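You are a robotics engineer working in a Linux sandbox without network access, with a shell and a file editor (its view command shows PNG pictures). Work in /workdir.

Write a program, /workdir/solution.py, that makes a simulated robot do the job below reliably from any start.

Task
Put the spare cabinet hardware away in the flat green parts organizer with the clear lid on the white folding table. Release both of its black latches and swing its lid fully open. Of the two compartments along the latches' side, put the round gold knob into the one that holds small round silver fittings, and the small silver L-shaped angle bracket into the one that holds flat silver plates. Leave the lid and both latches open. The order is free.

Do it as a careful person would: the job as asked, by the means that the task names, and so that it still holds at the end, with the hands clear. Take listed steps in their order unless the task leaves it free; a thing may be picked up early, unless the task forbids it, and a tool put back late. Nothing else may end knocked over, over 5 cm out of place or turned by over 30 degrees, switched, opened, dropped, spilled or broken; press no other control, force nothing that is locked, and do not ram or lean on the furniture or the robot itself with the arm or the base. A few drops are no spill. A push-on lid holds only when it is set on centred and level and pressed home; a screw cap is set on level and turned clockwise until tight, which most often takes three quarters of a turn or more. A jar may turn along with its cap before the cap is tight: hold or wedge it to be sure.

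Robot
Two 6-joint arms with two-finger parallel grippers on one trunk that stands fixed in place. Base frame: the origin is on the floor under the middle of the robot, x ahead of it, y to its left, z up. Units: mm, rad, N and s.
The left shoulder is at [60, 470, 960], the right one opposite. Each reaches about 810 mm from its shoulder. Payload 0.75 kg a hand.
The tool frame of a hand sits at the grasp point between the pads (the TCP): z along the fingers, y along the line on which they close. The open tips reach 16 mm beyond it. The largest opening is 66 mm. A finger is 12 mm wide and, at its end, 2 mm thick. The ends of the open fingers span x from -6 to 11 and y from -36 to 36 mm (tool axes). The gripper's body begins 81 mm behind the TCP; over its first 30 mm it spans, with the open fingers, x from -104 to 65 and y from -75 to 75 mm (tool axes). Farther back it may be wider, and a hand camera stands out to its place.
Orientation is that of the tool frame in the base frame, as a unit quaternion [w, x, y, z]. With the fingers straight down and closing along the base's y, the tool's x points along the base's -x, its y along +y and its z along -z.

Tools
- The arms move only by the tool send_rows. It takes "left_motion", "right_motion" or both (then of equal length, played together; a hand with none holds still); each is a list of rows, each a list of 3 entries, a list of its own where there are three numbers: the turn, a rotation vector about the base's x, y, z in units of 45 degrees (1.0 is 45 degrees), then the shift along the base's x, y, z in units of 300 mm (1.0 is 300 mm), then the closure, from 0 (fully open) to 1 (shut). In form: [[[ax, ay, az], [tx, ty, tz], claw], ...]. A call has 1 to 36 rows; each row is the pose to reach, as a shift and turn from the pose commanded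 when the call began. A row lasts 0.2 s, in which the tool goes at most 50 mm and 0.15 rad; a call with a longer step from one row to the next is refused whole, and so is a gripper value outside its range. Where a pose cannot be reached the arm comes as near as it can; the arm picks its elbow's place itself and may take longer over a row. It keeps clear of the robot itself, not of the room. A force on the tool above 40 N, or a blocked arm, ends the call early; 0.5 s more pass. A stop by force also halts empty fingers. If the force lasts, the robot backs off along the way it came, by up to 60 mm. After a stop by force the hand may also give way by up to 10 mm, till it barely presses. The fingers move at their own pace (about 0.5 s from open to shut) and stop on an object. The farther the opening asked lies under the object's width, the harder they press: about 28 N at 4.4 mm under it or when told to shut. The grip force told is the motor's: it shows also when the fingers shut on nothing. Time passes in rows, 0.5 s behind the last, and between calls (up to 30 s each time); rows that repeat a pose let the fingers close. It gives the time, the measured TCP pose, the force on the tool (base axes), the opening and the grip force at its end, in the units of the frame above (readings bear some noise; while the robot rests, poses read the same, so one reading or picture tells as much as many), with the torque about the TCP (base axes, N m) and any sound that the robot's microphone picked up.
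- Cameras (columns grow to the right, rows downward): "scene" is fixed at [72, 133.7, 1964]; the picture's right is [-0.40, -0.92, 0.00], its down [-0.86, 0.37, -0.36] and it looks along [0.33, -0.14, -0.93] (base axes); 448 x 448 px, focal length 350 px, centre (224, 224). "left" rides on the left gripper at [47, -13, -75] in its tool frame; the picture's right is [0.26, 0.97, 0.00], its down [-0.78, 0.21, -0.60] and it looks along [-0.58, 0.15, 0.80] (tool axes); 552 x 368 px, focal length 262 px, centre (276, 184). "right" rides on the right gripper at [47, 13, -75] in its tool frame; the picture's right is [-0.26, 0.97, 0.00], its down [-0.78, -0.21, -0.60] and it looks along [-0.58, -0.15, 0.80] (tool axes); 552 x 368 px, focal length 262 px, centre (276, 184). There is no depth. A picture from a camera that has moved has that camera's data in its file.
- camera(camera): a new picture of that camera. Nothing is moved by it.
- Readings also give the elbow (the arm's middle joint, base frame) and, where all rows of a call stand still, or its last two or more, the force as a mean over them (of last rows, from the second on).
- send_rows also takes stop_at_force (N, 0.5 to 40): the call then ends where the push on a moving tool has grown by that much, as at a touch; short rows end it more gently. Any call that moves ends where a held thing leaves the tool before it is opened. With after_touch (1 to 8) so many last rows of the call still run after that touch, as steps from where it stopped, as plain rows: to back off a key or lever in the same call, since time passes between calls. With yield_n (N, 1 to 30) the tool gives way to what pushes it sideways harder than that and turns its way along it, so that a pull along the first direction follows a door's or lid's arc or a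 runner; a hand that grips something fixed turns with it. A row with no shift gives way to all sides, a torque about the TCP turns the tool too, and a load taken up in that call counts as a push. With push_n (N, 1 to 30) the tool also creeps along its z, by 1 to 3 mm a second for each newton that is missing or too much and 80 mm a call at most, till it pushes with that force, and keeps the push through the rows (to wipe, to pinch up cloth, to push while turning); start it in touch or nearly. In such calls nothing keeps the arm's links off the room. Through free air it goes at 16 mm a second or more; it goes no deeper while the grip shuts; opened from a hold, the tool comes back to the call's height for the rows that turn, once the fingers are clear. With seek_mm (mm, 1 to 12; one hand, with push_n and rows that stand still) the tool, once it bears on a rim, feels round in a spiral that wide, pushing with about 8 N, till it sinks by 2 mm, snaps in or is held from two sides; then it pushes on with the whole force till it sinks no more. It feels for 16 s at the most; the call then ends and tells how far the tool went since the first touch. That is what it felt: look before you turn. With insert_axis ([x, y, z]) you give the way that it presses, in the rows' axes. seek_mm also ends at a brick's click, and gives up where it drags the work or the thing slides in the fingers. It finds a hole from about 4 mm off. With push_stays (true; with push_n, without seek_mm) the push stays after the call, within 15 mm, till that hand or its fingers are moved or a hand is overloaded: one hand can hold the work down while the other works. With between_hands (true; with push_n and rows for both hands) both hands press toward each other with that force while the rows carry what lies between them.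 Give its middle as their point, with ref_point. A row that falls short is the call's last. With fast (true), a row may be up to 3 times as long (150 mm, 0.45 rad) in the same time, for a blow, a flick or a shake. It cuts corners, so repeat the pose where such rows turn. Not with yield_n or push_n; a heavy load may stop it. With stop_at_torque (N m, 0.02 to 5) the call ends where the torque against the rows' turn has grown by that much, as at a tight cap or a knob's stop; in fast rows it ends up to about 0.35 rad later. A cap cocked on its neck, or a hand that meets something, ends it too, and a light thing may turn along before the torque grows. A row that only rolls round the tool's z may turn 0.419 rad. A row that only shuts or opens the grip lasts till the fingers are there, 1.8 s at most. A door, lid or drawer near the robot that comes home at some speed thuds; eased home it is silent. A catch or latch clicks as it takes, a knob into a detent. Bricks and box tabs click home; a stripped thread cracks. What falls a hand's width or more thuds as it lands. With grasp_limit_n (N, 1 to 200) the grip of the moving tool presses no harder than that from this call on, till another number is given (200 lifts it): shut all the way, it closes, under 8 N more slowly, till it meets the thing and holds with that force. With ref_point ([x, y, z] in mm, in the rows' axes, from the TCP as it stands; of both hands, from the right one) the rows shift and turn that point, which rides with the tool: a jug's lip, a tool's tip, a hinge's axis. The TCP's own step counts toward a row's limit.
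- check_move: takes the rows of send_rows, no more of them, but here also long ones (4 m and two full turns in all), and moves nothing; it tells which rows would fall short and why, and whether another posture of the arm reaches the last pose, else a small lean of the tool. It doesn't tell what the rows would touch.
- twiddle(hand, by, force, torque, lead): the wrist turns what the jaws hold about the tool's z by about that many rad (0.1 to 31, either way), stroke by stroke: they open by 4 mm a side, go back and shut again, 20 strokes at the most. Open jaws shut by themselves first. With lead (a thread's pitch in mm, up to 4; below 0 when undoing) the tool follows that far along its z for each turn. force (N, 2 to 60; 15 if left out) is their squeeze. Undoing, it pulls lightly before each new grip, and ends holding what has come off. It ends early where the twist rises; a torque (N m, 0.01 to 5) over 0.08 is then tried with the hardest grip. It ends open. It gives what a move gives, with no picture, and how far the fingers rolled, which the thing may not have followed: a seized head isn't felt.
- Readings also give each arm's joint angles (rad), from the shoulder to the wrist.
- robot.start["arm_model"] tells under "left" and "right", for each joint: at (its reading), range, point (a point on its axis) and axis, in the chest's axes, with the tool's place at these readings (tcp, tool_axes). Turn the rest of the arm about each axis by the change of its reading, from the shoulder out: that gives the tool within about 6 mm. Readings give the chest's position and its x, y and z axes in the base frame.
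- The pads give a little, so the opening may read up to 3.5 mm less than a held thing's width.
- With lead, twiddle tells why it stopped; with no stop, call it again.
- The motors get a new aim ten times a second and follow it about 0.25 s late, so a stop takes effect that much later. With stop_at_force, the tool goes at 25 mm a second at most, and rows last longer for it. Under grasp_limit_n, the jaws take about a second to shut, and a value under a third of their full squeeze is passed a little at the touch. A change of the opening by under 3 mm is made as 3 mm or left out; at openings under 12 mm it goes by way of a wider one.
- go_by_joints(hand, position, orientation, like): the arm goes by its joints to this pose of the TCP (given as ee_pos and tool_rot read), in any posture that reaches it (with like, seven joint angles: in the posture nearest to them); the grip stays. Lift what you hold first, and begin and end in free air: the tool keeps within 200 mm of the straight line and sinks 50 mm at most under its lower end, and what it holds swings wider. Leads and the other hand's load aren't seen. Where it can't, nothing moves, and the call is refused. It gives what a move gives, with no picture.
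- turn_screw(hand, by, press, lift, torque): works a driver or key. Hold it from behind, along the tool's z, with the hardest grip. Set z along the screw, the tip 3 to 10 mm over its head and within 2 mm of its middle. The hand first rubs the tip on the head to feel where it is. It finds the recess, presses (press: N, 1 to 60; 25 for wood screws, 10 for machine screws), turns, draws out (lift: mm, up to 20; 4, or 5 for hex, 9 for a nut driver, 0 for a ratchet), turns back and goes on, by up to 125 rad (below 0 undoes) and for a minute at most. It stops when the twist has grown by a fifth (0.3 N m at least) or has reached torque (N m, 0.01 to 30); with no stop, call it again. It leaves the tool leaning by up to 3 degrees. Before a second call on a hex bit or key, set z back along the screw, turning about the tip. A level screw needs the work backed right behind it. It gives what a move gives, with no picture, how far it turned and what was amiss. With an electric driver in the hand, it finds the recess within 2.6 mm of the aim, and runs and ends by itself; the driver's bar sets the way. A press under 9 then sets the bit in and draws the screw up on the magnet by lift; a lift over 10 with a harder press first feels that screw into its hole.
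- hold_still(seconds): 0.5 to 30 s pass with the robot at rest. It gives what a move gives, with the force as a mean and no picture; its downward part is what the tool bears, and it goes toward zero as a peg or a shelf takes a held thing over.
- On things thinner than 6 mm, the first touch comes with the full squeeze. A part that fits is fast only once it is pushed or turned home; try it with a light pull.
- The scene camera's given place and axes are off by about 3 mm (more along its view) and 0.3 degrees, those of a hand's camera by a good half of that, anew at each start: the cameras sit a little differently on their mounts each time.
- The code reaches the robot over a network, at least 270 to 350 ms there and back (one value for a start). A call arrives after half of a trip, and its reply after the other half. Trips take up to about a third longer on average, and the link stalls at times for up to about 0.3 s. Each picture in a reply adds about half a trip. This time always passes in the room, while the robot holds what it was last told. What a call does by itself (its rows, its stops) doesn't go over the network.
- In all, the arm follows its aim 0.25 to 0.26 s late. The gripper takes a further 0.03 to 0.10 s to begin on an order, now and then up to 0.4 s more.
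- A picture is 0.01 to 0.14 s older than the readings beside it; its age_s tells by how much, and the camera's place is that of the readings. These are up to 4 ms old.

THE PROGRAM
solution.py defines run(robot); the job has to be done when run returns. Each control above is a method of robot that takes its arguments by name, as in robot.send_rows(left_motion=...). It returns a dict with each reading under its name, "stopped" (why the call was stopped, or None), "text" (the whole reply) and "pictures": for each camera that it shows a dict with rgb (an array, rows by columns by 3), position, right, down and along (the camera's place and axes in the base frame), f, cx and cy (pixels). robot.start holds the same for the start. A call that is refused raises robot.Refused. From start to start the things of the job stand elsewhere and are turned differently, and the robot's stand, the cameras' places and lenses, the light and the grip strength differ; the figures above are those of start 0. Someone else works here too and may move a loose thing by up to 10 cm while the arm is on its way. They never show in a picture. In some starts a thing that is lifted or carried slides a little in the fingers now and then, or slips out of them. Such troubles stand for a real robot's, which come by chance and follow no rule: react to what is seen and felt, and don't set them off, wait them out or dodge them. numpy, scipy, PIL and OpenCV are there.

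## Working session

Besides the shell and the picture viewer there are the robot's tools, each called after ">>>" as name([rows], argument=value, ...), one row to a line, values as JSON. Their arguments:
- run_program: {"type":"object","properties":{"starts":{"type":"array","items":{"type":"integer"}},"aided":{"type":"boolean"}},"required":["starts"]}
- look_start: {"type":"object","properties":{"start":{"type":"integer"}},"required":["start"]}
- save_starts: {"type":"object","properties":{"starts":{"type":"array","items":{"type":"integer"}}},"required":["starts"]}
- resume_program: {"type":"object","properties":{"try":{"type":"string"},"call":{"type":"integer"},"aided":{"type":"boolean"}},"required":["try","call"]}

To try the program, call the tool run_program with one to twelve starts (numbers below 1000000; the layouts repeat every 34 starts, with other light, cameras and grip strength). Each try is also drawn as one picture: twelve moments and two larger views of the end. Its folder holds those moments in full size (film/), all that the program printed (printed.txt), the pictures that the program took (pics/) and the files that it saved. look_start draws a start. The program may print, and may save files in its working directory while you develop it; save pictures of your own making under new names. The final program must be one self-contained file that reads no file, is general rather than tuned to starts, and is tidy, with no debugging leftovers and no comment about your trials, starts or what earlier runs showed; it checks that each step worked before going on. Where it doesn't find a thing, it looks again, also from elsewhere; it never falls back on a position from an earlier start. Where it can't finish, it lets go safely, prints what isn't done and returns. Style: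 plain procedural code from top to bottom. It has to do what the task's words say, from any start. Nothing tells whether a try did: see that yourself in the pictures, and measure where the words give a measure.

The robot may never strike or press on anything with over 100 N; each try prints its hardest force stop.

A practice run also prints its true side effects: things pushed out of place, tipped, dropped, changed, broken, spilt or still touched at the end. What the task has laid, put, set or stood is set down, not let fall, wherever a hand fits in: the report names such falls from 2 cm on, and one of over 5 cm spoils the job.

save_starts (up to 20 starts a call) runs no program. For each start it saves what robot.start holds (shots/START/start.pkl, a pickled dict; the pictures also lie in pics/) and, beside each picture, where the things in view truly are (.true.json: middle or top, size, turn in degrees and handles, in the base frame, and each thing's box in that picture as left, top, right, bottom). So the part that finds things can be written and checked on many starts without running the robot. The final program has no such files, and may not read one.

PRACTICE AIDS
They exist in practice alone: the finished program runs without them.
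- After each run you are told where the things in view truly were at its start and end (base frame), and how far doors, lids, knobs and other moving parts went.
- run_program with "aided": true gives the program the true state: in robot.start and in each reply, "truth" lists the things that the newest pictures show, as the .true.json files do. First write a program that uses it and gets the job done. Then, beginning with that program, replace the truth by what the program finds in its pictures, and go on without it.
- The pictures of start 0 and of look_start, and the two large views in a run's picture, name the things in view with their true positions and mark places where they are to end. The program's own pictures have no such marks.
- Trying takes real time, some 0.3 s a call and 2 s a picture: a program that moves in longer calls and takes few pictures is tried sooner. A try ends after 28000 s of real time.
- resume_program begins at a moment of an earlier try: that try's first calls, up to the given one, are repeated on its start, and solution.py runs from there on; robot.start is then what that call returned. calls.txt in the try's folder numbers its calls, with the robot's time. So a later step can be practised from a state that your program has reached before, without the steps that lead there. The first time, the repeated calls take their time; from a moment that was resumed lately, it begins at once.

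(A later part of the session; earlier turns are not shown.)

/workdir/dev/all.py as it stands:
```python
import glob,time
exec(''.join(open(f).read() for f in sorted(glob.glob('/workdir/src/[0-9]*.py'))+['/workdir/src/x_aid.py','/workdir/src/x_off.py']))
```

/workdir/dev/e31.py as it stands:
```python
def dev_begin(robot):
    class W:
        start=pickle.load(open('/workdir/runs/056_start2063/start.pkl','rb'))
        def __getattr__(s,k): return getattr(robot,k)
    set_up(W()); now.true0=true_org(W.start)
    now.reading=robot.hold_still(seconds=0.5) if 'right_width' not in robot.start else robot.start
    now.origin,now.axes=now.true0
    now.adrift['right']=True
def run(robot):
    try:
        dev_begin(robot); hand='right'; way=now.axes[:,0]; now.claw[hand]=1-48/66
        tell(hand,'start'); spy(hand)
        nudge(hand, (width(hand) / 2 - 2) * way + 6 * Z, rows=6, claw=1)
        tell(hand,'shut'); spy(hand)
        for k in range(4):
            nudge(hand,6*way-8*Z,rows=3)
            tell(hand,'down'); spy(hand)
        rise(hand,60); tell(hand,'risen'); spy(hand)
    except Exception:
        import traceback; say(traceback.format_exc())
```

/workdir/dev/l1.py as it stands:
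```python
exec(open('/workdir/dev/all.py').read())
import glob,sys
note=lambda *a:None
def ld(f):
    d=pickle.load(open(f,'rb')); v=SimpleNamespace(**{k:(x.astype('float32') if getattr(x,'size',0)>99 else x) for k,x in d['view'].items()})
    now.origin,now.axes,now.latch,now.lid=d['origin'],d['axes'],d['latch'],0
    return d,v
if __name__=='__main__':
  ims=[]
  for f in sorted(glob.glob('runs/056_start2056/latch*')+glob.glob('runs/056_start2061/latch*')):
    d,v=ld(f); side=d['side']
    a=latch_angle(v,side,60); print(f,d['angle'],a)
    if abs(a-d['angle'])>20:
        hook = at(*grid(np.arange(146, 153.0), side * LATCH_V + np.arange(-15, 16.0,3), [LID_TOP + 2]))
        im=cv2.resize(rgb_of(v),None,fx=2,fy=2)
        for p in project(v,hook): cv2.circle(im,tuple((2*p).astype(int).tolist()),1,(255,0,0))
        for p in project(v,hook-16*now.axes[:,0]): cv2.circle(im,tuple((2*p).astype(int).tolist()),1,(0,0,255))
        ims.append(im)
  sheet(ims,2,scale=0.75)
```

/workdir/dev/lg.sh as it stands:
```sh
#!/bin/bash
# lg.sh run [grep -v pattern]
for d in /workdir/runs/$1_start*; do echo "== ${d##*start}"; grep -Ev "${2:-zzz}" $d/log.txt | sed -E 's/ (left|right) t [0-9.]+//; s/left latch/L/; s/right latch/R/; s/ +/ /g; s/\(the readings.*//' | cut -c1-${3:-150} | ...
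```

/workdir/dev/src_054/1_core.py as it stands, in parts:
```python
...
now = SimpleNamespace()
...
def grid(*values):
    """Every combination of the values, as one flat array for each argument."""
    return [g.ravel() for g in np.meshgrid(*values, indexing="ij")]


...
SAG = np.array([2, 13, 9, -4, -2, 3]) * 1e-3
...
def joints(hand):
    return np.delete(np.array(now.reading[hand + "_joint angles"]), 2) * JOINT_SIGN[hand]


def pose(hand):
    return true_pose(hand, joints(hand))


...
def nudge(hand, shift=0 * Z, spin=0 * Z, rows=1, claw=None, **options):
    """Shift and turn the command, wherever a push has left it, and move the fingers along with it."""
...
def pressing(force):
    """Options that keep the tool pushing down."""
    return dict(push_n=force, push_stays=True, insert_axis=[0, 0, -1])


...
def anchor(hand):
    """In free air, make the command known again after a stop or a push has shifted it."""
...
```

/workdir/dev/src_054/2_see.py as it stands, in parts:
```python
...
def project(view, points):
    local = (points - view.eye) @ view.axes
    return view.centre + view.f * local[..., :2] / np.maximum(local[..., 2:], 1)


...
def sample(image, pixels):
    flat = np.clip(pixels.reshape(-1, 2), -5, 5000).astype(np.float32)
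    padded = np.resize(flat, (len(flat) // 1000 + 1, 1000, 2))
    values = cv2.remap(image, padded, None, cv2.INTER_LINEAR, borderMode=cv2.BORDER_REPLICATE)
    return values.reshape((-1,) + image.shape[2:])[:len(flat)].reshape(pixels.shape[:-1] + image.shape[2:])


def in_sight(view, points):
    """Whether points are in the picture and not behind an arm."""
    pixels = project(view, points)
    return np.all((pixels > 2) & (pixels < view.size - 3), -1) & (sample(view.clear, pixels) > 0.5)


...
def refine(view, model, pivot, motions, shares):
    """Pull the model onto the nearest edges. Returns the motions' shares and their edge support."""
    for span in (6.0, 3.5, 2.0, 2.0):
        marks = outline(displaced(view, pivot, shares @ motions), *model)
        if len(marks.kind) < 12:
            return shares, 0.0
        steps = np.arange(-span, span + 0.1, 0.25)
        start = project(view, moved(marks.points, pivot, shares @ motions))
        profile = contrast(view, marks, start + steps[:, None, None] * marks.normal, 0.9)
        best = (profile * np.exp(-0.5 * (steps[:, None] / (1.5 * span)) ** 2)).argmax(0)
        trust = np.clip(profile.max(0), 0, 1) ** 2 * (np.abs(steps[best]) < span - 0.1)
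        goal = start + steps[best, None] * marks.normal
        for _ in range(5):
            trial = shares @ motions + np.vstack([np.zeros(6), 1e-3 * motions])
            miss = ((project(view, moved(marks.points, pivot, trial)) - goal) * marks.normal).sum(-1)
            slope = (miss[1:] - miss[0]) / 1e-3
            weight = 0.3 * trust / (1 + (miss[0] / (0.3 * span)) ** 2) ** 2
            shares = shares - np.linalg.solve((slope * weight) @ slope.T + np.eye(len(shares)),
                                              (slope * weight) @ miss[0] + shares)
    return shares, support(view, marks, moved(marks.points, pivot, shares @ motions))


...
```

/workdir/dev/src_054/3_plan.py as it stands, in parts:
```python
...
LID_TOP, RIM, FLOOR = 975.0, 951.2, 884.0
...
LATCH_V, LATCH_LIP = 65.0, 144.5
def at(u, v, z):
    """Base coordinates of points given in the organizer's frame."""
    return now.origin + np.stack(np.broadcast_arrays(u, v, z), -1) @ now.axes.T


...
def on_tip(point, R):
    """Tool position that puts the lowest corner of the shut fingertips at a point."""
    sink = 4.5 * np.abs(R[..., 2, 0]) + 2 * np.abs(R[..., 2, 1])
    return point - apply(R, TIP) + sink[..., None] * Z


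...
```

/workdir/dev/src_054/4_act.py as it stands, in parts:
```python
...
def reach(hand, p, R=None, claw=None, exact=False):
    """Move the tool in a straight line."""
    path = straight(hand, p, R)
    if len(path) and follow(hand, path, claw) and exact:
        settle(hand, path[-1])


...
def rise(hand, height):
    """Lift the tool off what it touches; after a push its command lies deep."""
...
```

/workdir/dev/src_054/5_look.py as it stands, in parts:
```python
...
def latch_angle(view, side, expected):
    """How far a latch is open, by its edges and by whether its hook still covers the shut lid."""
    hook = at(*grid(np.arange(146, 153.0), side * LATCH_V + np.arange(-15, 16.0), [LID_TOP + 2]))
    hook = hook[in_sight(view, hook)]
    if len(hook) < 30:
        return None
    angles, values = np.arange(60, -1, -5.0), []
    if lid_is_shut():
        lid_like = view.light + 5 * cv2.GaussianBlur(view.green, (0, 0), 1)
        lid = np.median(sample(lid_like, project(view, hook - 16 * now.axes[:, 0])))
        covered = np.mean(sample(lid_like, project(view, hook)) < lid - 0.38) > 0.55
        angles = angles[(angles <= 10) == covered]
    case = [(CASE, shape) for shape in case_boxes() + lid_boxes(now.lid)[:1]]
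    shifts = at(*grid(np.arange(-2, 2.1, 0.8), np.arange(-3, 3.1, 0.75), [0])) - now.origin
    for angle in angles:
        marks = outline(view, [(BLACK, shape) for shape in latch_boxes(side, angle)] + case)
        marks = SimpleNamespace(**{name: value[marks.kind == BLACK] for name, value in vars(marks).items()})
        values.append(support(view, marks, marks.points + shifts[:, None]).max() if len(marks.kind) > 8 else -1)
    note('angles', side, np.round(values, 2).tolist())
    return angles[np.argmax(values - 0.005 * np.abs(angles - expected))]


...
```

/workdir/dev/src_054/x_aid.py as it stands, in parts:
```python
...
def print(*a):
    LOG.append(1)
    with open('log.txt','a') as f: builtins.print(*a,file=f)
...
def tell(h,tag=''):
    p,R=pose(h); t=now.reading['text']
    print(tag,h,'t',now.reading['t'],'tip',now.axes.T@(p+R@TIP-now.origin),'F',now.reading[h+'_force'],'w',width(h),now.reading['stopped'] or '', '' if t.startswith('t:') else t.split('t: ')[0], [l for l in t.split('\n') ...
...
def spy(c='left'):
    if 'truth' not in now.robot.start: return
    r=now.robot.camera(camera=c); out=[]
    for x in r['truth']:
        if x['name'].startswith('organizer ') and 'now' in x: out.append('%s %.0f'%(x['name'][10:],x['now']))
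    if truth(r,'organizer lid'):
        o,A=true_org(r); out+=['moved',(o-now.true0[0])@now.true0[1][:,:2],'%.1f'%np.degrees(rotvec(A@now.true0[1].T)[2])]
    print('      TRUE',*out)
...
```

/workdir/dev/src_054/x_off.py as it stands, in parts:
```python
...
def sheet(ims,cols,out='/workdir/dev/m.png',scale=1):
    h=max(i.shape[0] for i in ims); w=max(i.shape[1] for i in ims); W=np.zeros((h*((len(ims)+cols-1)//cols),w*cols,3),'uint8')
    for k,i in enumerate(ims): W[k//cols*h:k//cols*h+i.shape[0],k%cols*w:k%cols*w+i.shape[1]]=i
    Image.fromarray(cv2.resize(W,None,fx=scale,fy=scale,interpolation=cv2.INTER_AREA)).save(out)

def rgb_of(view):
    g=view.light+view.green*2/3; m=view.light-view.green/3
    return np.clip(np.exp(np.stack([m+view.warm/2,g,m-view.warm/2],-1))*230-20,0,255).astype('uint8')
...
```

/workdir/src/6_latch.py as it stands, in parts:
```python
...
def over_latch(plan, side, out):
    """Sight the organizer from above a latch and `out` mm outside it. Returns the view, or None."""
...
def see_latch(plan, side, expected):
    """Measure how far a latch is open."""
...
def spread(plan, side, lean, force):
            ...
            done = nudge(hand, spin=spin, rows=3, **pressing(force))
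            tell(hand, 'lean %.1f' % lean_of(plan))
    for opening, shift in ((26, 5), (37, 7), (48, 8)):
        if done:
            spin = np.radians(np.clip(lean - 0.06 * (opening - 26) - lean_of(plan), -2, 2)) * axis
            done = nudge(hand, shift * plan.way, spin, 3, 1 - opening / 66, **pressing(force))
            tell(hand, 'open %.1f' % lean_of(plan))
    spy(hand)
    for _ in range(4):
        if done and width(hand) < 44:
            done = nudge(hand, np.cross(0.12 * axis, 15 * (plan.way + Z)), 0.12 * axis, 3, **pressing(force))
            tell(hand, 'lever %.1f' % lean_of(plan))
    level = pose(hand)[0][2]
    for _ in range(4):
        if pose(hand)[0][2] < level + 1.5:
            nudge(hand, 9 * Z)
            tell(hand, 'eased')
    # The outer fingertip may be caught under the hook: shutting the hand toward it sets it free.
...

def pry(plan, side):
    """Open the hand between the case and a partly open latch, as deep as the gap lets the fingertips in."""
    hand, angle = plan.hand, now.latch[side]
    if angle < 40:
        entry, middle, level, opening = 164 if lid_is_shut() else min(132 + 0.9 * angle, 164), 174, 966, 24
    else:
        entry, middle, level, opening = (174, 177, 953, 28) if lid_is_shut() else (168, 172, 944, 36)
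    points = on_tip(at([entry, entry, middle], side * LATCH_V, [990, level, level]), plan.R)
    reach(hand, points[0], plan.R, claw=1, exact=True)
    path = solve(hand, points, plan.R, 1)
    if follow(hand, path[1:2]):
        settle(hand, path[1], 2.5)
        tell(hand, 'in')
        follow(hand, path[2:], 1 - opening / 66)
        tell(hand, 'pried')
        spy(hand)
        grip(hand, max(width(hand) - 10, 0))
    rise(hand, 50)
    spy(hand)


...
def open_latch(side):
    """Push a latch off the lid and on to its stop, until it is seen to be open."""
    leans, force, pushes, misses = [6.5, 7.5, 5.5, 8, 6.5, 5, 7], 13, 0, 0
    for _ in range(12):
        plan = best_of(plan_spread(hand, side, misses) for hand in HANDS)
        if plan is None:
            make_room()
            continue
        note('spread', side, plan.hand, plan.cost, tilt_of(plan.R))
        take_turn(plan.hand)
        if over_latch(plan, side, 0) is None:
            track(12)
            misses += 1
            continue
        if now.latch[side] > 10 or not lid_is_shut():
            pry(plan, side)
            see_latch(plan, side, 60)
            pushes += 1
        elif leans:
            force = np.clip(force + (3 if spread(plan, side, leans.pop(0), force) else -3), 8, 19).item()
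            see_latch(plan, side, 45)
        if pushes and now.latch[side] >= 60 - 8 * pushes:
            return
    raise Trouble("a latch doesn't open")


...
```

View /workdir/dev/m.png

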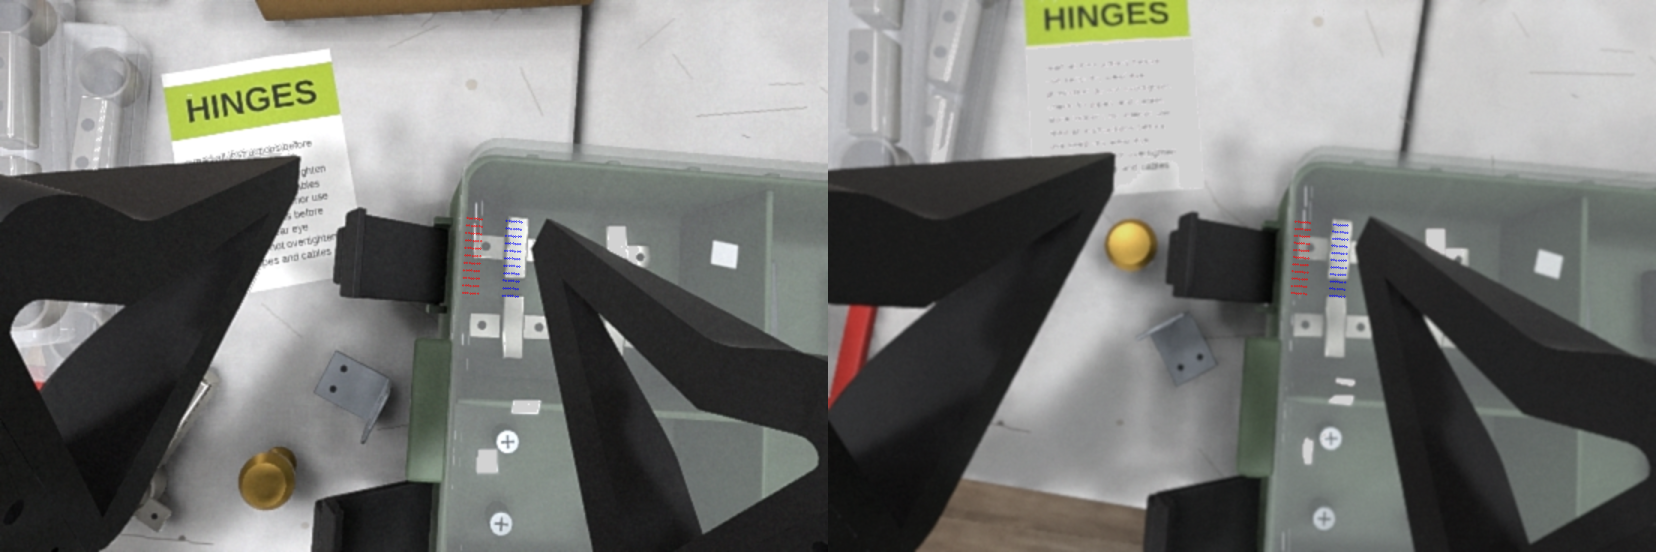

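```bash
cd /workdir; export OMP_NUM_THREADS=1; cat > dev/l2.py <<'E'
exec(open('/workdir/dev/l1.py').read().split("if __name__")[0])
rows=[]
for f in sorted(glob.glob('runs/*/latch*.pkl')):
    d,view=ld(f); side=d['side']
    hook = at(*grid(np.arange(146, 153.0), side * LATCH_V + np.arange(-15, 16.0), [LID_TOP + 2]))
    hook = hook[in_sight(view, hook)]
    if len(hook)<30: continue
    ll = view.light + 5 * cv2.GaussianBlur(view.green, (0, 0), 1)
    h=np.percentile(sample(ll,project(view,hook)),55)
    old=np.median(sample(ll, project(view, hook - 16 * now.axes[:, 0])))
    ref=at(*grid(np.arange(116, 138.0,2), side * LATCH_V + np.arange(-44, 45.0,2), [LID_TOP])); ref=ref[in_sight(view,ref)]
    s=sample(ll,project(view,ref))
    rows.append((d['angle'],old-h,*[np.percentile(s,q)-h for q in (25,35,50)],-h,len(ref),f))
A=np.array([r[:-1] for r in rows])
np.set_printoptions(precision=2)
for name,m in (('shut',A[:,0]<6),('mid',(A[:,0]>=6)&(A[:,0]<14)),('open',A[:,0]>=14)):
    print(name,m.sum())
    for c in range(1,7):
        v=np.sort(A[m,c]); print('  ',c,v[:6],v[-6:])
E
python dev/l2.py
```

```text
shut 16
   1 [0.18 0.61 0.62 0.65 0.66 0.66] [0.73 0.73 0.74 0.75 0.76 0.89]
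   2 [-0.01  0.53  0.58  0.61  0.62  0.64] [0.68 0.69 0.7  0.71 0.76 0.79]
   3 [0.02 0.55 0.6  0.63 0.64 0.65] [0.73 0.73 0.74 0.78 0.81 0.81]
   4 [0.08 0.57 0.63 0.66 0.67 0.68] [0.78 0.79 0.8  0.84 0.86 0.93]
   5 [0.23 0.74 0.76 0.79 0.8  0.81] [1.03 1.04 1.05 1.07 1.08 1.1 ]
   6 [231. 234. 235. 242. 246. 246.] [495. 495. 495. 495. 495. 495.]
mid 0
   1 [] []
   2 [] []
   3 [] []
   4 [] []
   5 [] []
   6 [] []
open 439
   1 [-1.05 -0.95 -0.86 -0.85 -0.77 -0.4 ] [0.26 0.27 0.33 0.38 0.43 0.44]
   2 [-0.64 -0.64 -0.63 -0.6  -0.6  -0.55] [0.14 0.15 0.17 0.18 0.21 0.21]
   3 [-0.55 -0.53 -0.51 -0.49 -0.48 -0.43] [0.17 0.18 0.18 0.2  0.22 0.23]
   4 [-0.46 -0.44 -0.39 -0.35 -0.34 -0.33] [0.21 0.22 0.23 0.24 0.25 0.26]
   5 [-0.15 -0.11 -0.06 -0.04 -0.03 -0.01] [0.5  0.5  0.51 0.53 0.54 0.56]
   6 [187. 234. 235. 237. 241. 245.] [495. 495. 495. 495. 495. 495.]
```

```bash
cd /workdir; export OMP_NUM_THREADS=1; python - <<'E'
import re
p='src/5_look.py'; s=open(p).read()
s=s.replace("""        lid = np.median(sample(lid_like, project(view, hook - 16 * now.axes[:, 0])))
        covered = np.mean(sample(lid_like, project(view, hook)) < lid - 0.38) > 0.55
""","""        lid = at(*grid(np.arange(116, 138.0, 2), side * LATCH_V + np.arange(-44, 45.0, 2), [LID_TOP]))
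        lid = np.median(sample(lid_like, project(view, np.vstack([lid[in_sight(view, lid)], hook[:1]]))))
        covered = np.mean(sample(lid_like, project(view, hook)) < lid - 0.4) > 0.55
""")
open(p,'w').write(s)
E
cat > dev/l3.py <<'E'
exec(open('/workdir/dev/l1.py').read().split("if __name__")[0])
ims=[];E=[]
for f in sorted(glob.glob('runs/*/latch*.pkl')):
    d,v=ld(f); side=d['side']; a=latch_angle(v,side,55 if d['angle']>45 else 45)
    if a is None: print(f,'none'); continue
    E.append((d['angle'],a))
    if abs(a-d['angle'])>12:
        print(f,d['angle'],a)
        hook = at(*grid(np.arange(146, 153.0), side * LATCH_V + np.arange(-15, 16.0,3), [LID_TOP + 2]))
        im=rgb_of(v).copy()
        for p in project(v,hook): cv2.circle(im,tuple((p).astype(int).tolist()),0,(255,0,0))
        ims.append(im)
E=np.array(E); 
for lo,hi in((0,5),(5,20),(20,30),(30,40),(40,48),(48,54),(54,58),(58,61)):
    m=(E[:,0]>=lo)&(E[:,0]<hi); print(lo,hi,m.sum(),dict(zip(*[x.tolist() for x in np.unique(E[m,1],return_counts=True)])))
sheet(ims,3)
E
python dev/l3.py
```

```text
runs/039_start24/latch069.pkl 26.8 50.0
runs/041_start20/latch024.pkl 31.7 45.0
runs/042_start10/latch044.pkl 28.3 15.0
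runs/042_start20/latch024.pkl 32.5 45.0
runs/043_start47/latch056.pkl 27.9 45.0
runs/043_start60/latch105.pkl 26.9 40.0
runs/052_start1046/latch093.pkl 4.3 45.0
0 5 16 {0.0: 15, 45.0: 1}
5 20 8 {15.0: 2, 20.0: 4, 25.0: 2}
20 30 125 {15.0: 2, 20.0: 4, 25.0: 15, 30.0: 86, 35.0: 15, 40.0: 1, 45.0: 1, 50.0: 1}
30 40 38 {30.0: 6, 35.0: 16, 40.0: 13, 45.0: 3}
40 48 13 {45.0: 11, 50.0: 1, 55.0: 1}
48 54 17 {55.0: 17}
54 58 3 {55.0: 3}
58 61 235 {50.0: 3, 55.0: 137, 60.0: 95}
```

View /workdir/dev/m.png

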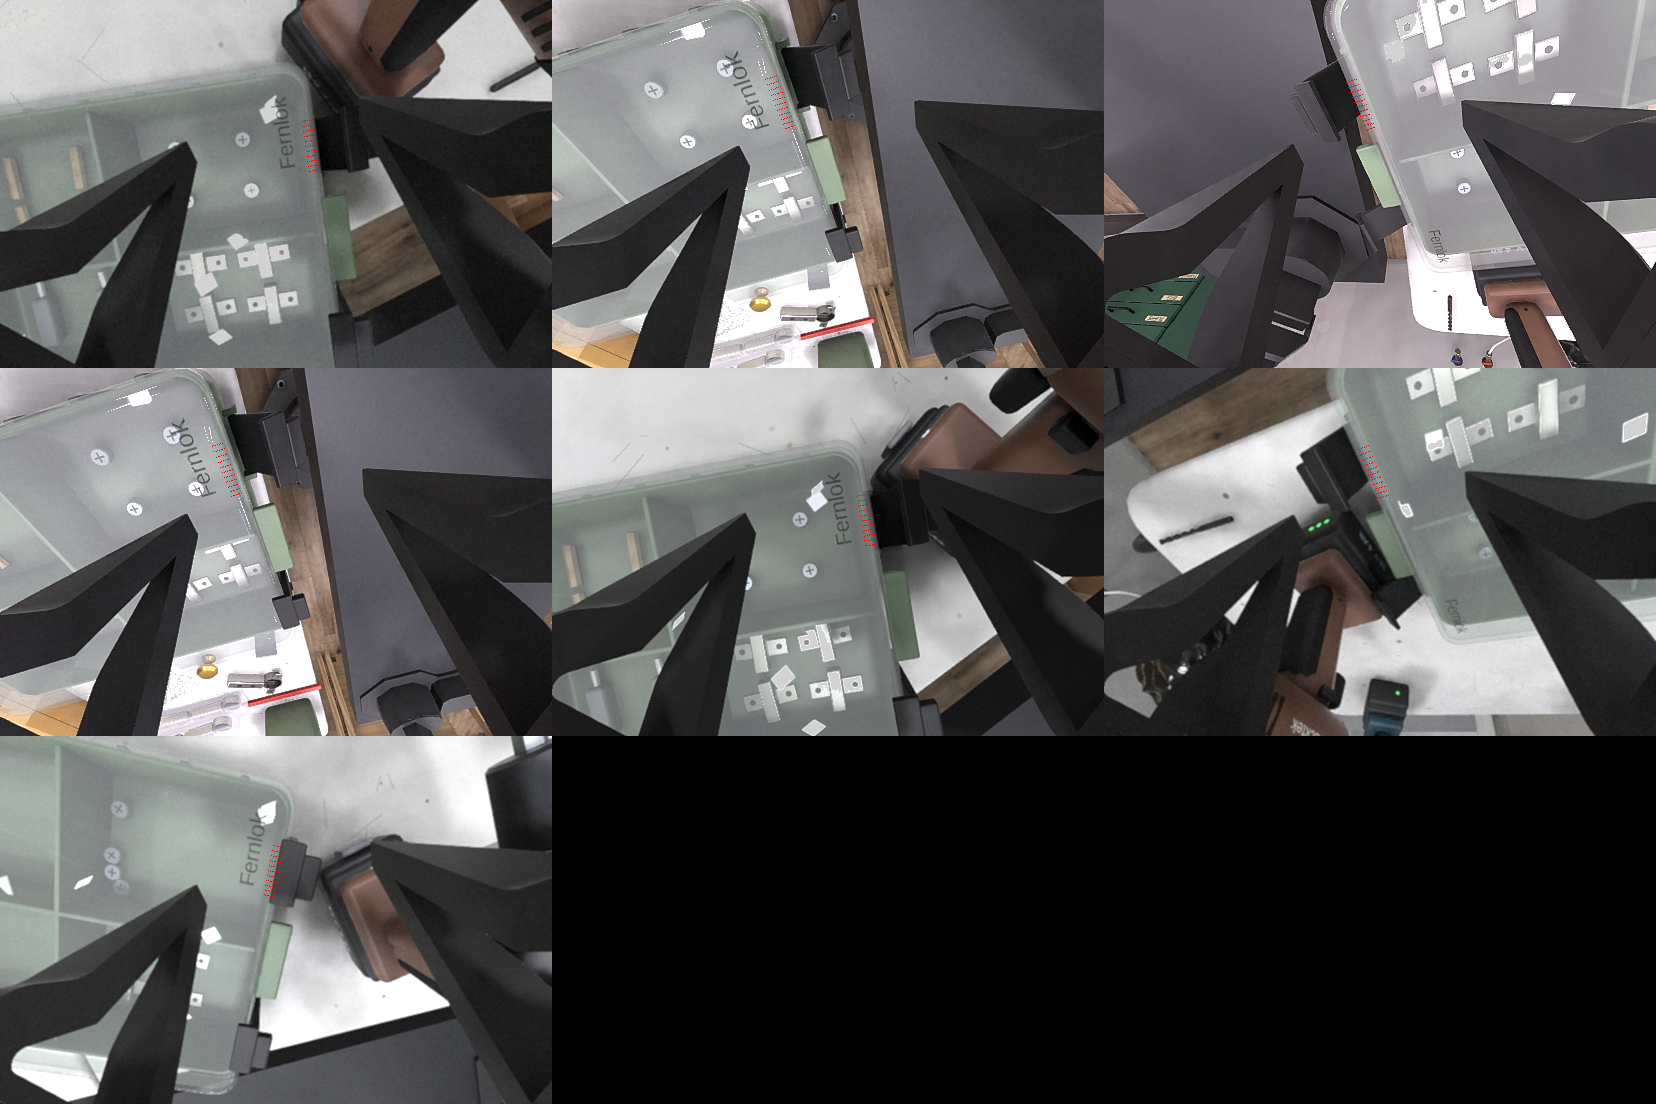

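```bash
cd /workdir; python - <<'E'
p='src/6_latch.py'; s=open(p).read()
s=s.replace('''def pry(plan, side):
    """Open the hand between the case and a partly open latch, as deep as the gap lets the fingertips in."""
    hand, angle = plan.hand, now.latch[side]
''','''def pry(plan, side, angle):
    """Open the hand between the case and a partly open latch, as deep as the gap lets the fingertips in."""
    hand = plan.hand
''')
s=s.replace("""            pry(plan, side)
            see_latch(plan, side, 60)""","""            pry(plan, side, now.latch[side])
            see_latch(plan, side, 60)""")
s=s.replace("""8, 19).item()
            see_latch""","""8, 19).item()
            if over_latch(plan, side, 25) is None:
                # The case may hang by the hook on a fingertip: pushing the latch down sets it free.
                pry(plan, side, 45)
            see_latch""")
s=s.replace("""    for _ in range(4):
        if pose(hand)[0][2] < level + 1.5:""","""    for _ in range(5):
        if pose(hand)[0][2] < level + 3:""")
open(p,'w').write(s)
E
./mk e30; git diff 2>/dev/null | head -1
```

```text
(no output)
```

>>> run_program(starts=[2063], aided=true)

```text
start 2063: the program ran to its end; ended at 117 s after 78 calls; force stops 0; side effects: none; picture: runs/061_start2063/film.png
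truly, at the start (base frame, mm): organizer left latch middle [209.0, -91.0, 957.0], turned to 0.0 degrees (shut 0.0, open 60.0); organizer right latch middle [223.0, -220.0, 957.0], turned to 0.0 degrees (shut 0.0, open 60.0); organizer lid middle [373.0, -138.0, 970.0], turned to -0.0 degrees (shut 0.0, open 105.0); brass cabinet knob middle [407.0, 74.0, 893.0], turned -51.0 degrees; organizer's front right compartment top [306.0, -203.0, 884.0], turned -82.0 degrees; angle bracket middle [273.0, 60.0, 900.0], turned -145.0 degrees; organizer's front left compartment top [293.0, -90.0, 884.0], turned -82.0 degrees; impact driver middle [380.0, -450.0, 1018.0], turned 10.0 degrees; impact driver chuck middle [459.0, -436.0, 1071.0], turned to 0.0 degrees (shut 0.0, open 360.0); impact driver battery middle [385.0, -449.0, 908.0], turned 10.0 degrees; green parts cup middle [320.0, 310.0, 935.0], turned -90.0 degrees; plinth clip pack middle [400.0, 440.0, 896.0], turned 0.0 degrees; impact driver battery release catch middle [444.0, -439.0, 908.0], turned to -0.0 degrees (shut 0.0, open 14.0); cam fitting middle [305.0, 325.0, 890.0], turned -95.0 degrees; lid middle [550.0, -640.0, 1120.0], turned -90.0 degrees; cam fitting middle [335.0, 325.0, 890.0], turned -93.0 degrees
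truly, at the end (base frame, mm): organizer left latch middle [194.0, -91.0, 941.0], turned to 60.0 degrees (shut 0.0, open 60.0); organizer right latch middle [209.0, -220.0, 941.0], turned to 60.0 degrees (shut 0.0, open 60.0); organizer lid middle [386.0, -134.0, 970.0], turned to -0.0 degrees (shut 0.0, open 105.0); brass cabinet knob middle [407.0, 74.0, 893.0], turned -51.0 degrees; organizer's front right compartment top [319.0, -199.0, 884.0], turned -81.0 degrees; angle bracket middle [273.0, 60.0, 900.0], turned -145.0 degrees; organizer's front left compartment top [306.0, -86.0, 884.0], turned -81.0 degrees; hinge mounting plate middle [269.0, -65.0, 889.0], turned -84.0 degrees; hinge mounting plate middle [275.0, -113.0, 889.0], turned -81.0 degrees; hinge mounting plate middle [332.0, -58.0, 889.0], turned -79.0 degrees; hinge mounting plate middle [338.0, -106.0, 889.0], turned -84.0 degrees; cam fitting middle [289.0, -227.0, 890.0], turned -85.0 degrees; cam fitting middle [345.0, -172.0, 890.0], turned -88.0 degrees; parts organizer middle [384.0, -134.0, 916.0], turned -83.0 degrees; door damper middle [424.0, -67.0, 891.0], turned -80.0 degrees; fluted dowel middle [438.0, -162.0, 889.0], turned -80.0 degrees
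truly, parts that move: organizer left latch turns from 0 (shut) to 60 (open) degrees: 0 at the start, 0 to 60 on the way, 60 at the end; organizer right latch turns from 0 (shut) to 60 (open) degrees: 0 at the start, 0 to 60 on the way, 60 at the end; organizer lid turns from 0 (shut) to 105 (open) degrees: -0 at the start, -0 to -0 on the way, -0 at the end; impact driver chuck turns from 0 (shut) to 360 (open) degrees: 0 at the start, 0 to 0 on the way, 0 at the end; impact driver battery release catch turns from 0 (shut) to 14 (open) degrees: -0 at the start, -0 to -0 on the way, -0 at the end
Not done: the knob isn't put away.
Not done: the bracket isn't put away.
Not done: the lid isn't fully open.
cpu 25 t 115
```

```bash
cd /workdir; dev/lg.sh 061 "above|^set|spot" 170 | tail -32
```

```text
 spread 1 right 1.78 7.00
 sight right [0.7] [-0. -0.1 -0.1 0. 0.2 0. 0. -0. 0.2 -0.1 0.1 -0.1]
in tip [165.1 63.9 964.8] F [0.0, 2.0, 7.1] w 0.0 
pried tip [173.8 65.1 965.4] F [9.4, 12.8, 0.7] w 24.0  | L 0 R 60 lid -0 moved [-9.6 -3.4] 0.6 | L 0 R 60 lid -0 moved [-9.6 -3.4] 0.6
 sight right [0.72, 0.81, 0.88] [ 0.1 0.1 0.2 0.4 0.4 0. -0.1 -0. -0. 0.7 0.2 0.2]
 angles 1 [0.88, 0.84, 0.77, 0.67, 0.62, 0.63, 0.59, 0.52, 0.43, 0.49]
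 latch 1 60.00
 spread -1 right 4.94 7.00
 sight right [0.69] [ 0. 0. -0. -0.4 0.2 -0.1 0.1 0.1 0.1 -0.3 -0.4 -0. ]
pressed 5.5 tip [127.5 -65.8 977. ] F [6.2, 9.1, 19.4] w 13.0 
lean 6.5 tip [127.4 -65.6 978.4] F [-6.5, -12.0, 6.2] w 13.3 
open 6.4 tip [128.5 -66.4 978.3] F [8.5, 9.6, 25.2] w 22.6 
open 5.7 tip [134.3 -67.9 979. ] F [11.5, 13.6, 22.9] w 37.6 
open 5.2 tip [139.9 -67.4 978.6] F [13.8, 15.8, 22.1] w 48.1  | L 26 R 60 lid -0 moved [-11.7 -5.7] 0.0
eased tip [144. -65.1 979.4] F [0.8, -5.0, 3.2] w 48.1 
eased tip [148.7 -62.3 982.4] F [-6.9, -14.0, -5.1] w 47.6 
shut 7.2 tip [168.9 -66.5 978.9] F [9.2, 16.7, 1.9] w 0.0  | L 27 R 60 lid -0 moved [-8.7 -4.5] 0.6
 sight right [0.62, 0.7, 0.61] [-0. -0.3 -0.2 0.1 0.5 0. 0.1 0.1 0.4 -0.4 -0.3 0.2]
 sight right [0.68, 0.74, 0.67] [ 0. -0.3 -0.2 -0.2 0. -0. -0. 0. 0.3 0.1 -0.1 -0.1]
 angles -1 [0.3, 0.31, 0.37, 0.42, 0.49, 0.6, 0.91, 0.86, 0.59, 0.63]
 latch -1 30.00
 spread -1 right 1.77 7.00
 sight right [0.74] [-0.1 0.1 0.1 0.1 -0.1 0. 0. -0. -0.2 -0.1 0.3 0. ]
in tip [164.1 -66.6 966.1] F [0.6, -0.7, -9.0] w 0.0 
pried tip [172.2 -64. 962.1] F [11.0, 19.2, 2.5] w 23.8  | L 60 R 60 lid -0 moved [-13.6 -2.9] 0.6 | L 60 R 60 lid -0 moved [-13.6 -2.9] 0.6
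 sight right [0.63, 0.68, 0.75] [ 0.1 0.1 0.1 0.2 0. -0. -0.1 -0. -0.1 0.7 0. -0.2]
 angles -1 [0.72, 0.69, 0.61, 0.6, 0.6, 0.52, 0.51, 0.51, 0.38, 0.28]
 latch -1 60.00
Not done: the knob isn't put away.
Not done: the bracket isn't put away.
Not done: the lid isn't fully open. | L 60 R 60 lid -0 moved [-13.6 -2.9] 0.6
cpu 25 t 115
```

```bash
cd /workdir; python - <<'E'
s=open('dev/e31.py').read()
a=s.index("        dev_begin(robot)"); b=s.index("    except Exception")
s=s[:a]+"""        dev_begin(robot); hand='right'; now.claw[hand]=0
        now.origin=now.origin+now.axes@[-9,-4.4,0]; now.offset[hand]=now.axes@[11,-2.7,5.5]; now.edge=244; now.driver=now.cup=None
        now.aim[hand]=joints(hand)-SAG; anchor(hand)
        tell(hand,'start'); spy(hand)
        pry(SimpleNamespace(hand=hand,R=pose(hand)[1]),-1,45)
"""+s[b:]
open('dev/e31.py','w').write(s)
E
./mk e31
```

```text
(no output)
```

>>> resume_program(try="056_start2063", call=54, aided=true)

```text
start 2063: the program ran to its end; ended at 98 s after 9 calls; force stops 1, the hardest at 48 N; side effects: organizer was pushed out of place; organizer left latch is still touched; picture: runs/062_start2063/film.png
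truly, at the start (base frame, mm): organizer left latch middle [209.0, -91.0, 957.0], turned to 0.0 degrees (shut 0.0, open 60.0); organizer right latch middle [223.0, -220.0, 957.0], turned to 0.0 degrees (shut 0.0, open 60.0); organizer lid middle [373.0, -138.0, 970.0], turned to -0.0 degrees (shut 0.0, open 105.0); brass cabinet knob middle [407.0, 74.0, 893.0], turned -51.0 degrees; organizer's front right compartment top [306.0, -203.0, 884.0], turned -82.0 degrees; angle bracket middle [273.0, 60.0, 900.0], turned -145.0 degrees; organizer's front left compartment top [293.0, -90.0, 884.0], turned -82.0 degrees; impact driver middle [380.0, -450.0, 1018.0], turned 10.0 degrees; impact driver chuck middle [459.0, -436.0, 1071.0], turned to 0.0 degrees (shut 0.0, open 360.0); impact driver battery middle [385.0, -449.0, 908.0], turned 10.0 degrees; green parts cup middle [320.0, 310.0, 935.0], turned -90.0 degrees; plinth clip pack middle [400.0, 440.0, 896.0], turned 0.0 degrees; impact driver battery release catch middle [444.0, -439.0, 908.0], turned to -0.0 degrees (shut 0.0, open 14.0); cam fitting middle [305.0, 325.0, 890.0], turned -95.0 degrees; lid middle [550.0, -640.0, 1120.0], turned -90.0 degrees; cam fitting middle [335.0, 325.0, 890.0], turned -93.0 degrees
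truly, at the end (base frame, mm): organizer left latch middle [200.0, -85.0, 1012.0], turned to 24.6 degrees (shut 0.0, open 60.0); organizer right latch middle [198.0, -216.0, 1003.0], turned to 59.3 degrees (shut 0.0, open 60.0); organizer lid middle [378.0, -131.0, 998.0], turned to -0.0 degrees (shut 0.0, open 105.0); brass cabinet knob middle [407.0, 74.0, 893.0], turned -51.0 degrees; angle bracket middle [273.0, 60.0, 900.0], turned -145.0 degrees; organizer's front left compartment top [284.0, -85.0, 926.0], turned -82.0 degrees; hinge mounting plate middle [276.0, -61.0, 931.0], turned -82.0 degrees; hinge mounting plate middle [281.0, -110.0, 932.0], turned -81.0 degrees; hinge mounting plate middle [329.0, -55.0, 922.0], turned -80.0 degrees; hinge mounting plate middle [335.0, -105.0, 922.0], turned -84.0 degrees; parts organizer middle [366.0, -133.0, 945.0], turned -84.0 degrees; cam fitting middle [353.0, -169.0, 922.0], turned -89.0 degrees; cam fitting middle [360.0, -217.0, 922.0], turned -86.0 degrees; door damper middle [440.0, -63.0, 905.0], turned -84.0 degrees; fluted dowel middle [450.0, -158.0, 903.0], turned -75.0 degrees; fluted dowel middle [453.0, -204.0, 904.0], turned -84.0 degrees
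truly, parts that move: organizer left latch turns from 0 (shut) to 60 (open) degrees: 0 at the start, 0 to 27.5 on the way, 24.6 at the end; organizer right latch turns from 0 (shut) to 60 (open) degrees: 0 at the start, 0 to 59.5 on the way, 59.3 at the end; organizer lid turns from 0 (shut) to 105 (open) degrees: -0 at the start, -0 to -0 on the way, -0 at the end; impact driver chuck turns from 0 (shut) to 360 (open) degrees: 0 at the start, 0 to 0 on the way, 0 at the end; impact driver battery release catch turns from 0 (shut) to 14 (open) degrees: -0 at the start, -0 to -0 on the way, -0 at the end
```

```bash
cd /workdir; cat runs/062_start2063/log.txt | cut -c1-200
```

```text
start right t 88.8 tip [ 178.1  -61.4 1022.6] F [-5.6, -9.8, -7.0] w 65.5   
      TRUE left latch 23 right latch 59 lid -0 moved [34.9 -6.1] 1.7
      TRUE left latch 25 right latch 59 lid -0 moved [ 0.3 -6.1] 0.0
```

```bash
cd /workdir; python - <<'E'
p='src/6_latch.py'; s=open(p).read()
s=s.replace('''def pry(plan, side, angle):
    """Open the hand between the case and a partly open latch, as deep as the gap lets the fingertips in."""
    hand = plan.hand
''','''def unhook(plan, side):
    """Set down a case that hangs by a latch's hook on a fingertip, and push the latch on until it comes off."""
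    reach(plan.hand, on_tip(at(168, side * LATCH_V, LID_TOP + 4), plan.R), plan.R, claw=1)
    tell(plan.hand, 'UNHOOK')
    if nudge(plan.hand, rows=5, **pressing(13)):
        tell(plan.hand, 'down')
        nudge(plan.hand, 28 * plan.way, rows=12, **pressing(13))
    tell(plan.hand, 'out')
    spy(plan.hand)
    rise(plan.hand, 60)


def pry(plan, side):
    """Open the hand between the case and a partly open latch, as deep as the gap lets the fingertips in."""
    hand, angle = plan.hand, now.latch[side]
''')
s=s.replace("pry(plan, side, now.latch[side])","pry(plan, side)")
s=s.replace("""                # The case may hang by the hook on a fingertip: pushing the latch down sets it free.
                pry(plan, side, 45)
""","""                unhook(plan, side)
""")
open(p,'w').write(s)
s=open('dev/e31.py').read()
s=s.replace("pry(SimpleNamespace(hand=hand,R=pose(hand)[1]),-1,45)","unhook(SimpleNamespace(hand=hand,R=pose(hand)[1],way=now.axes[:,0]),-1); spy(hand)")
open('dev/e31.py','w').write(s)
E
./mk e31
```

```text
(no output)
```

>>> resume_program(try="056_start2063", call=54, aided=true)

```text
start 2063: the program ran to its end; ended at 100 s after 9 calls; force stops 0; side effects: none; picture: runs/063_start2063/film.png
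truly, at the start (base frame, mm): organizer left latch middle [209.0, -91.0, 957.0], turned to 0.0 degrees (shut 0.0, open 60.0); organizer right latch middle [223.0, -220.0, 957.0], turned to 0.0 degrees (shut 0.0, open 60.0); organizer lid middle [373.0, -138.0, 970.0], turned to -0.0 degrees (shut 0.0, open 105.0); brass cabinet knob middle [407.0, 74.0, 893.0], turned -51.0 degrees; organizer's front right compartment top [306.0, -203.0, 884.0], turned -82.0 degrees; angle bracket middle [273.0, 60.0, 900.0], turned -145.0 degrees; organizer's front left compartment top [293.0, -90.0, 884.0], turned -82.0 degrees; impact driver middle [380.0, -450.0, 1018.0], turned 10.0 degrees; impact driver chuck middle [459.0, -436.0, 1071.0], turned to 0.0 degrees (shut 0.0, open 360.0); impact driver battery middle [385.0, -449.0, 908.0], turned 10.0 degrees; green parts cup middle [320.0, 310.0, 935.0], turned -90.0 degrees; plinth clip pack middle [400.0, 440.0, 896.0], turned 0.0 degrees; impact driver battery release catch middle [444.0, -439.0, 908.0], turned to -0.0 degrees (shut 0.0, open 14.0); cam fitting middle [305.0, 325.0, 890.0], turned -95.0 degrees; lid middle [550.0, -640.0, 1120.0], turned -90.0 degrees; cam fitting middle [335.0, 325.0, 890.0], turned -93.0 degrees
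truly, at the end (base frame, mm): organizer left latch middle [188.0, -88.0, 949.0], turned to 41.5 degrees (shut 0.0, open 60.0); organizer right latch middle [201.0, -218.0, 941.0], turned to 59.5 degrees (shut 0.0, open 60.0); organizer lid middle [375.0, -127.0, 970.0], turned to -0.0 degrees (shut 0.0, open 105.0); brass cabinet knob middle [407.0, 74.0, 893.0], turned -51.0 degrees; organizer's front right compartment top [310.0, -194.0, 884.0], turned -80.0 degrees; angle bracket middle [273.0, 60.0, 900.0], turned -145.0 degrees; organizer's front left compartment top [293.0, -81.0, 884.0], turned -80.0 degrees; hinge mounting plate middle [282.0, -59.0, 889.0], turned -80.0 degrees; hinge mounting plate middle [288.0, -107.0, 889.0], turned -80.0 degrees; cam fitting middle [297.0, -174.0, 890.0], turned -77.0 degrees; hinge mounting plate middle [338.0, -50.0, 889.0], turned -77.0 degrees; hinge mounting plate middle [345.0, -99.0, 889.0], turned -82.0 degrees; parts organizer middle [373.0, -127.0, 916.0], turned -82.0 degrees; cam fitting middle [362.0, -163.0, 890.0], turned -86.0 degrees; cam fitting middle [370.0, -211.0, 890.0], turned -84.0 degrees; door damper middle [447.0, -54.0, 891.0], turned -82.0 degrees
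truly, parts that move: organizer left latch turns from 0 (shut) to 60 (open) degrees: 0 at the start, 0 to 41.5 on the way, 41.5 at the end; organizer right latch turns from 0 (shut) to 60 (open) degrees: 0 at the start, 0 to 59.5 on the way, 59.5 at the end; organizer lid turns from 0 (shut) to 105 (open) degrees: -0 at the start, -0 to -0 on the way, -0 at the end; impact driver chuck turns from 0 (shut) to 360 (open) degrees: 0 at the start, 0 to 0 on the way, 0 at the end; impact driver battery release catch turns from 0 (shut) to 14 (open) degrees: -0 at the start, -0 to -0 on the way, -0 at the end
```

```bash
cd /workdir; cat runs/063_start2063/log.txt | cut -c1-200
```

```text
start right t 88.7 tip [ 178.   -61.4 1023.2] F [-5.8, -10.4, -9.4] w 65.5   
      TRUE left latch 24 right latch 59 lid -0 moved [34.9 -6.1] 1.7
UNHOOK right t 91.0 tip [168.3 -65.  981.6] F [4.0, 12.4, 25.3] w 0.0   
down right t 92.9 tip [168.  -65.3 981.5] F [1.7, 7.6, 18.3] w 0.0   
out right t 96.1 tip [190.1 -64.  978.3] F [4.8, 6.3, 16.7] w 0.0   
      TRUE left latch 36 right latch 60 lid -0 moved [ -2.9 -12. ] 1.7
      TRUE left latch 42 lid -0 moved [ -2.9 -12. ] 1.7
```

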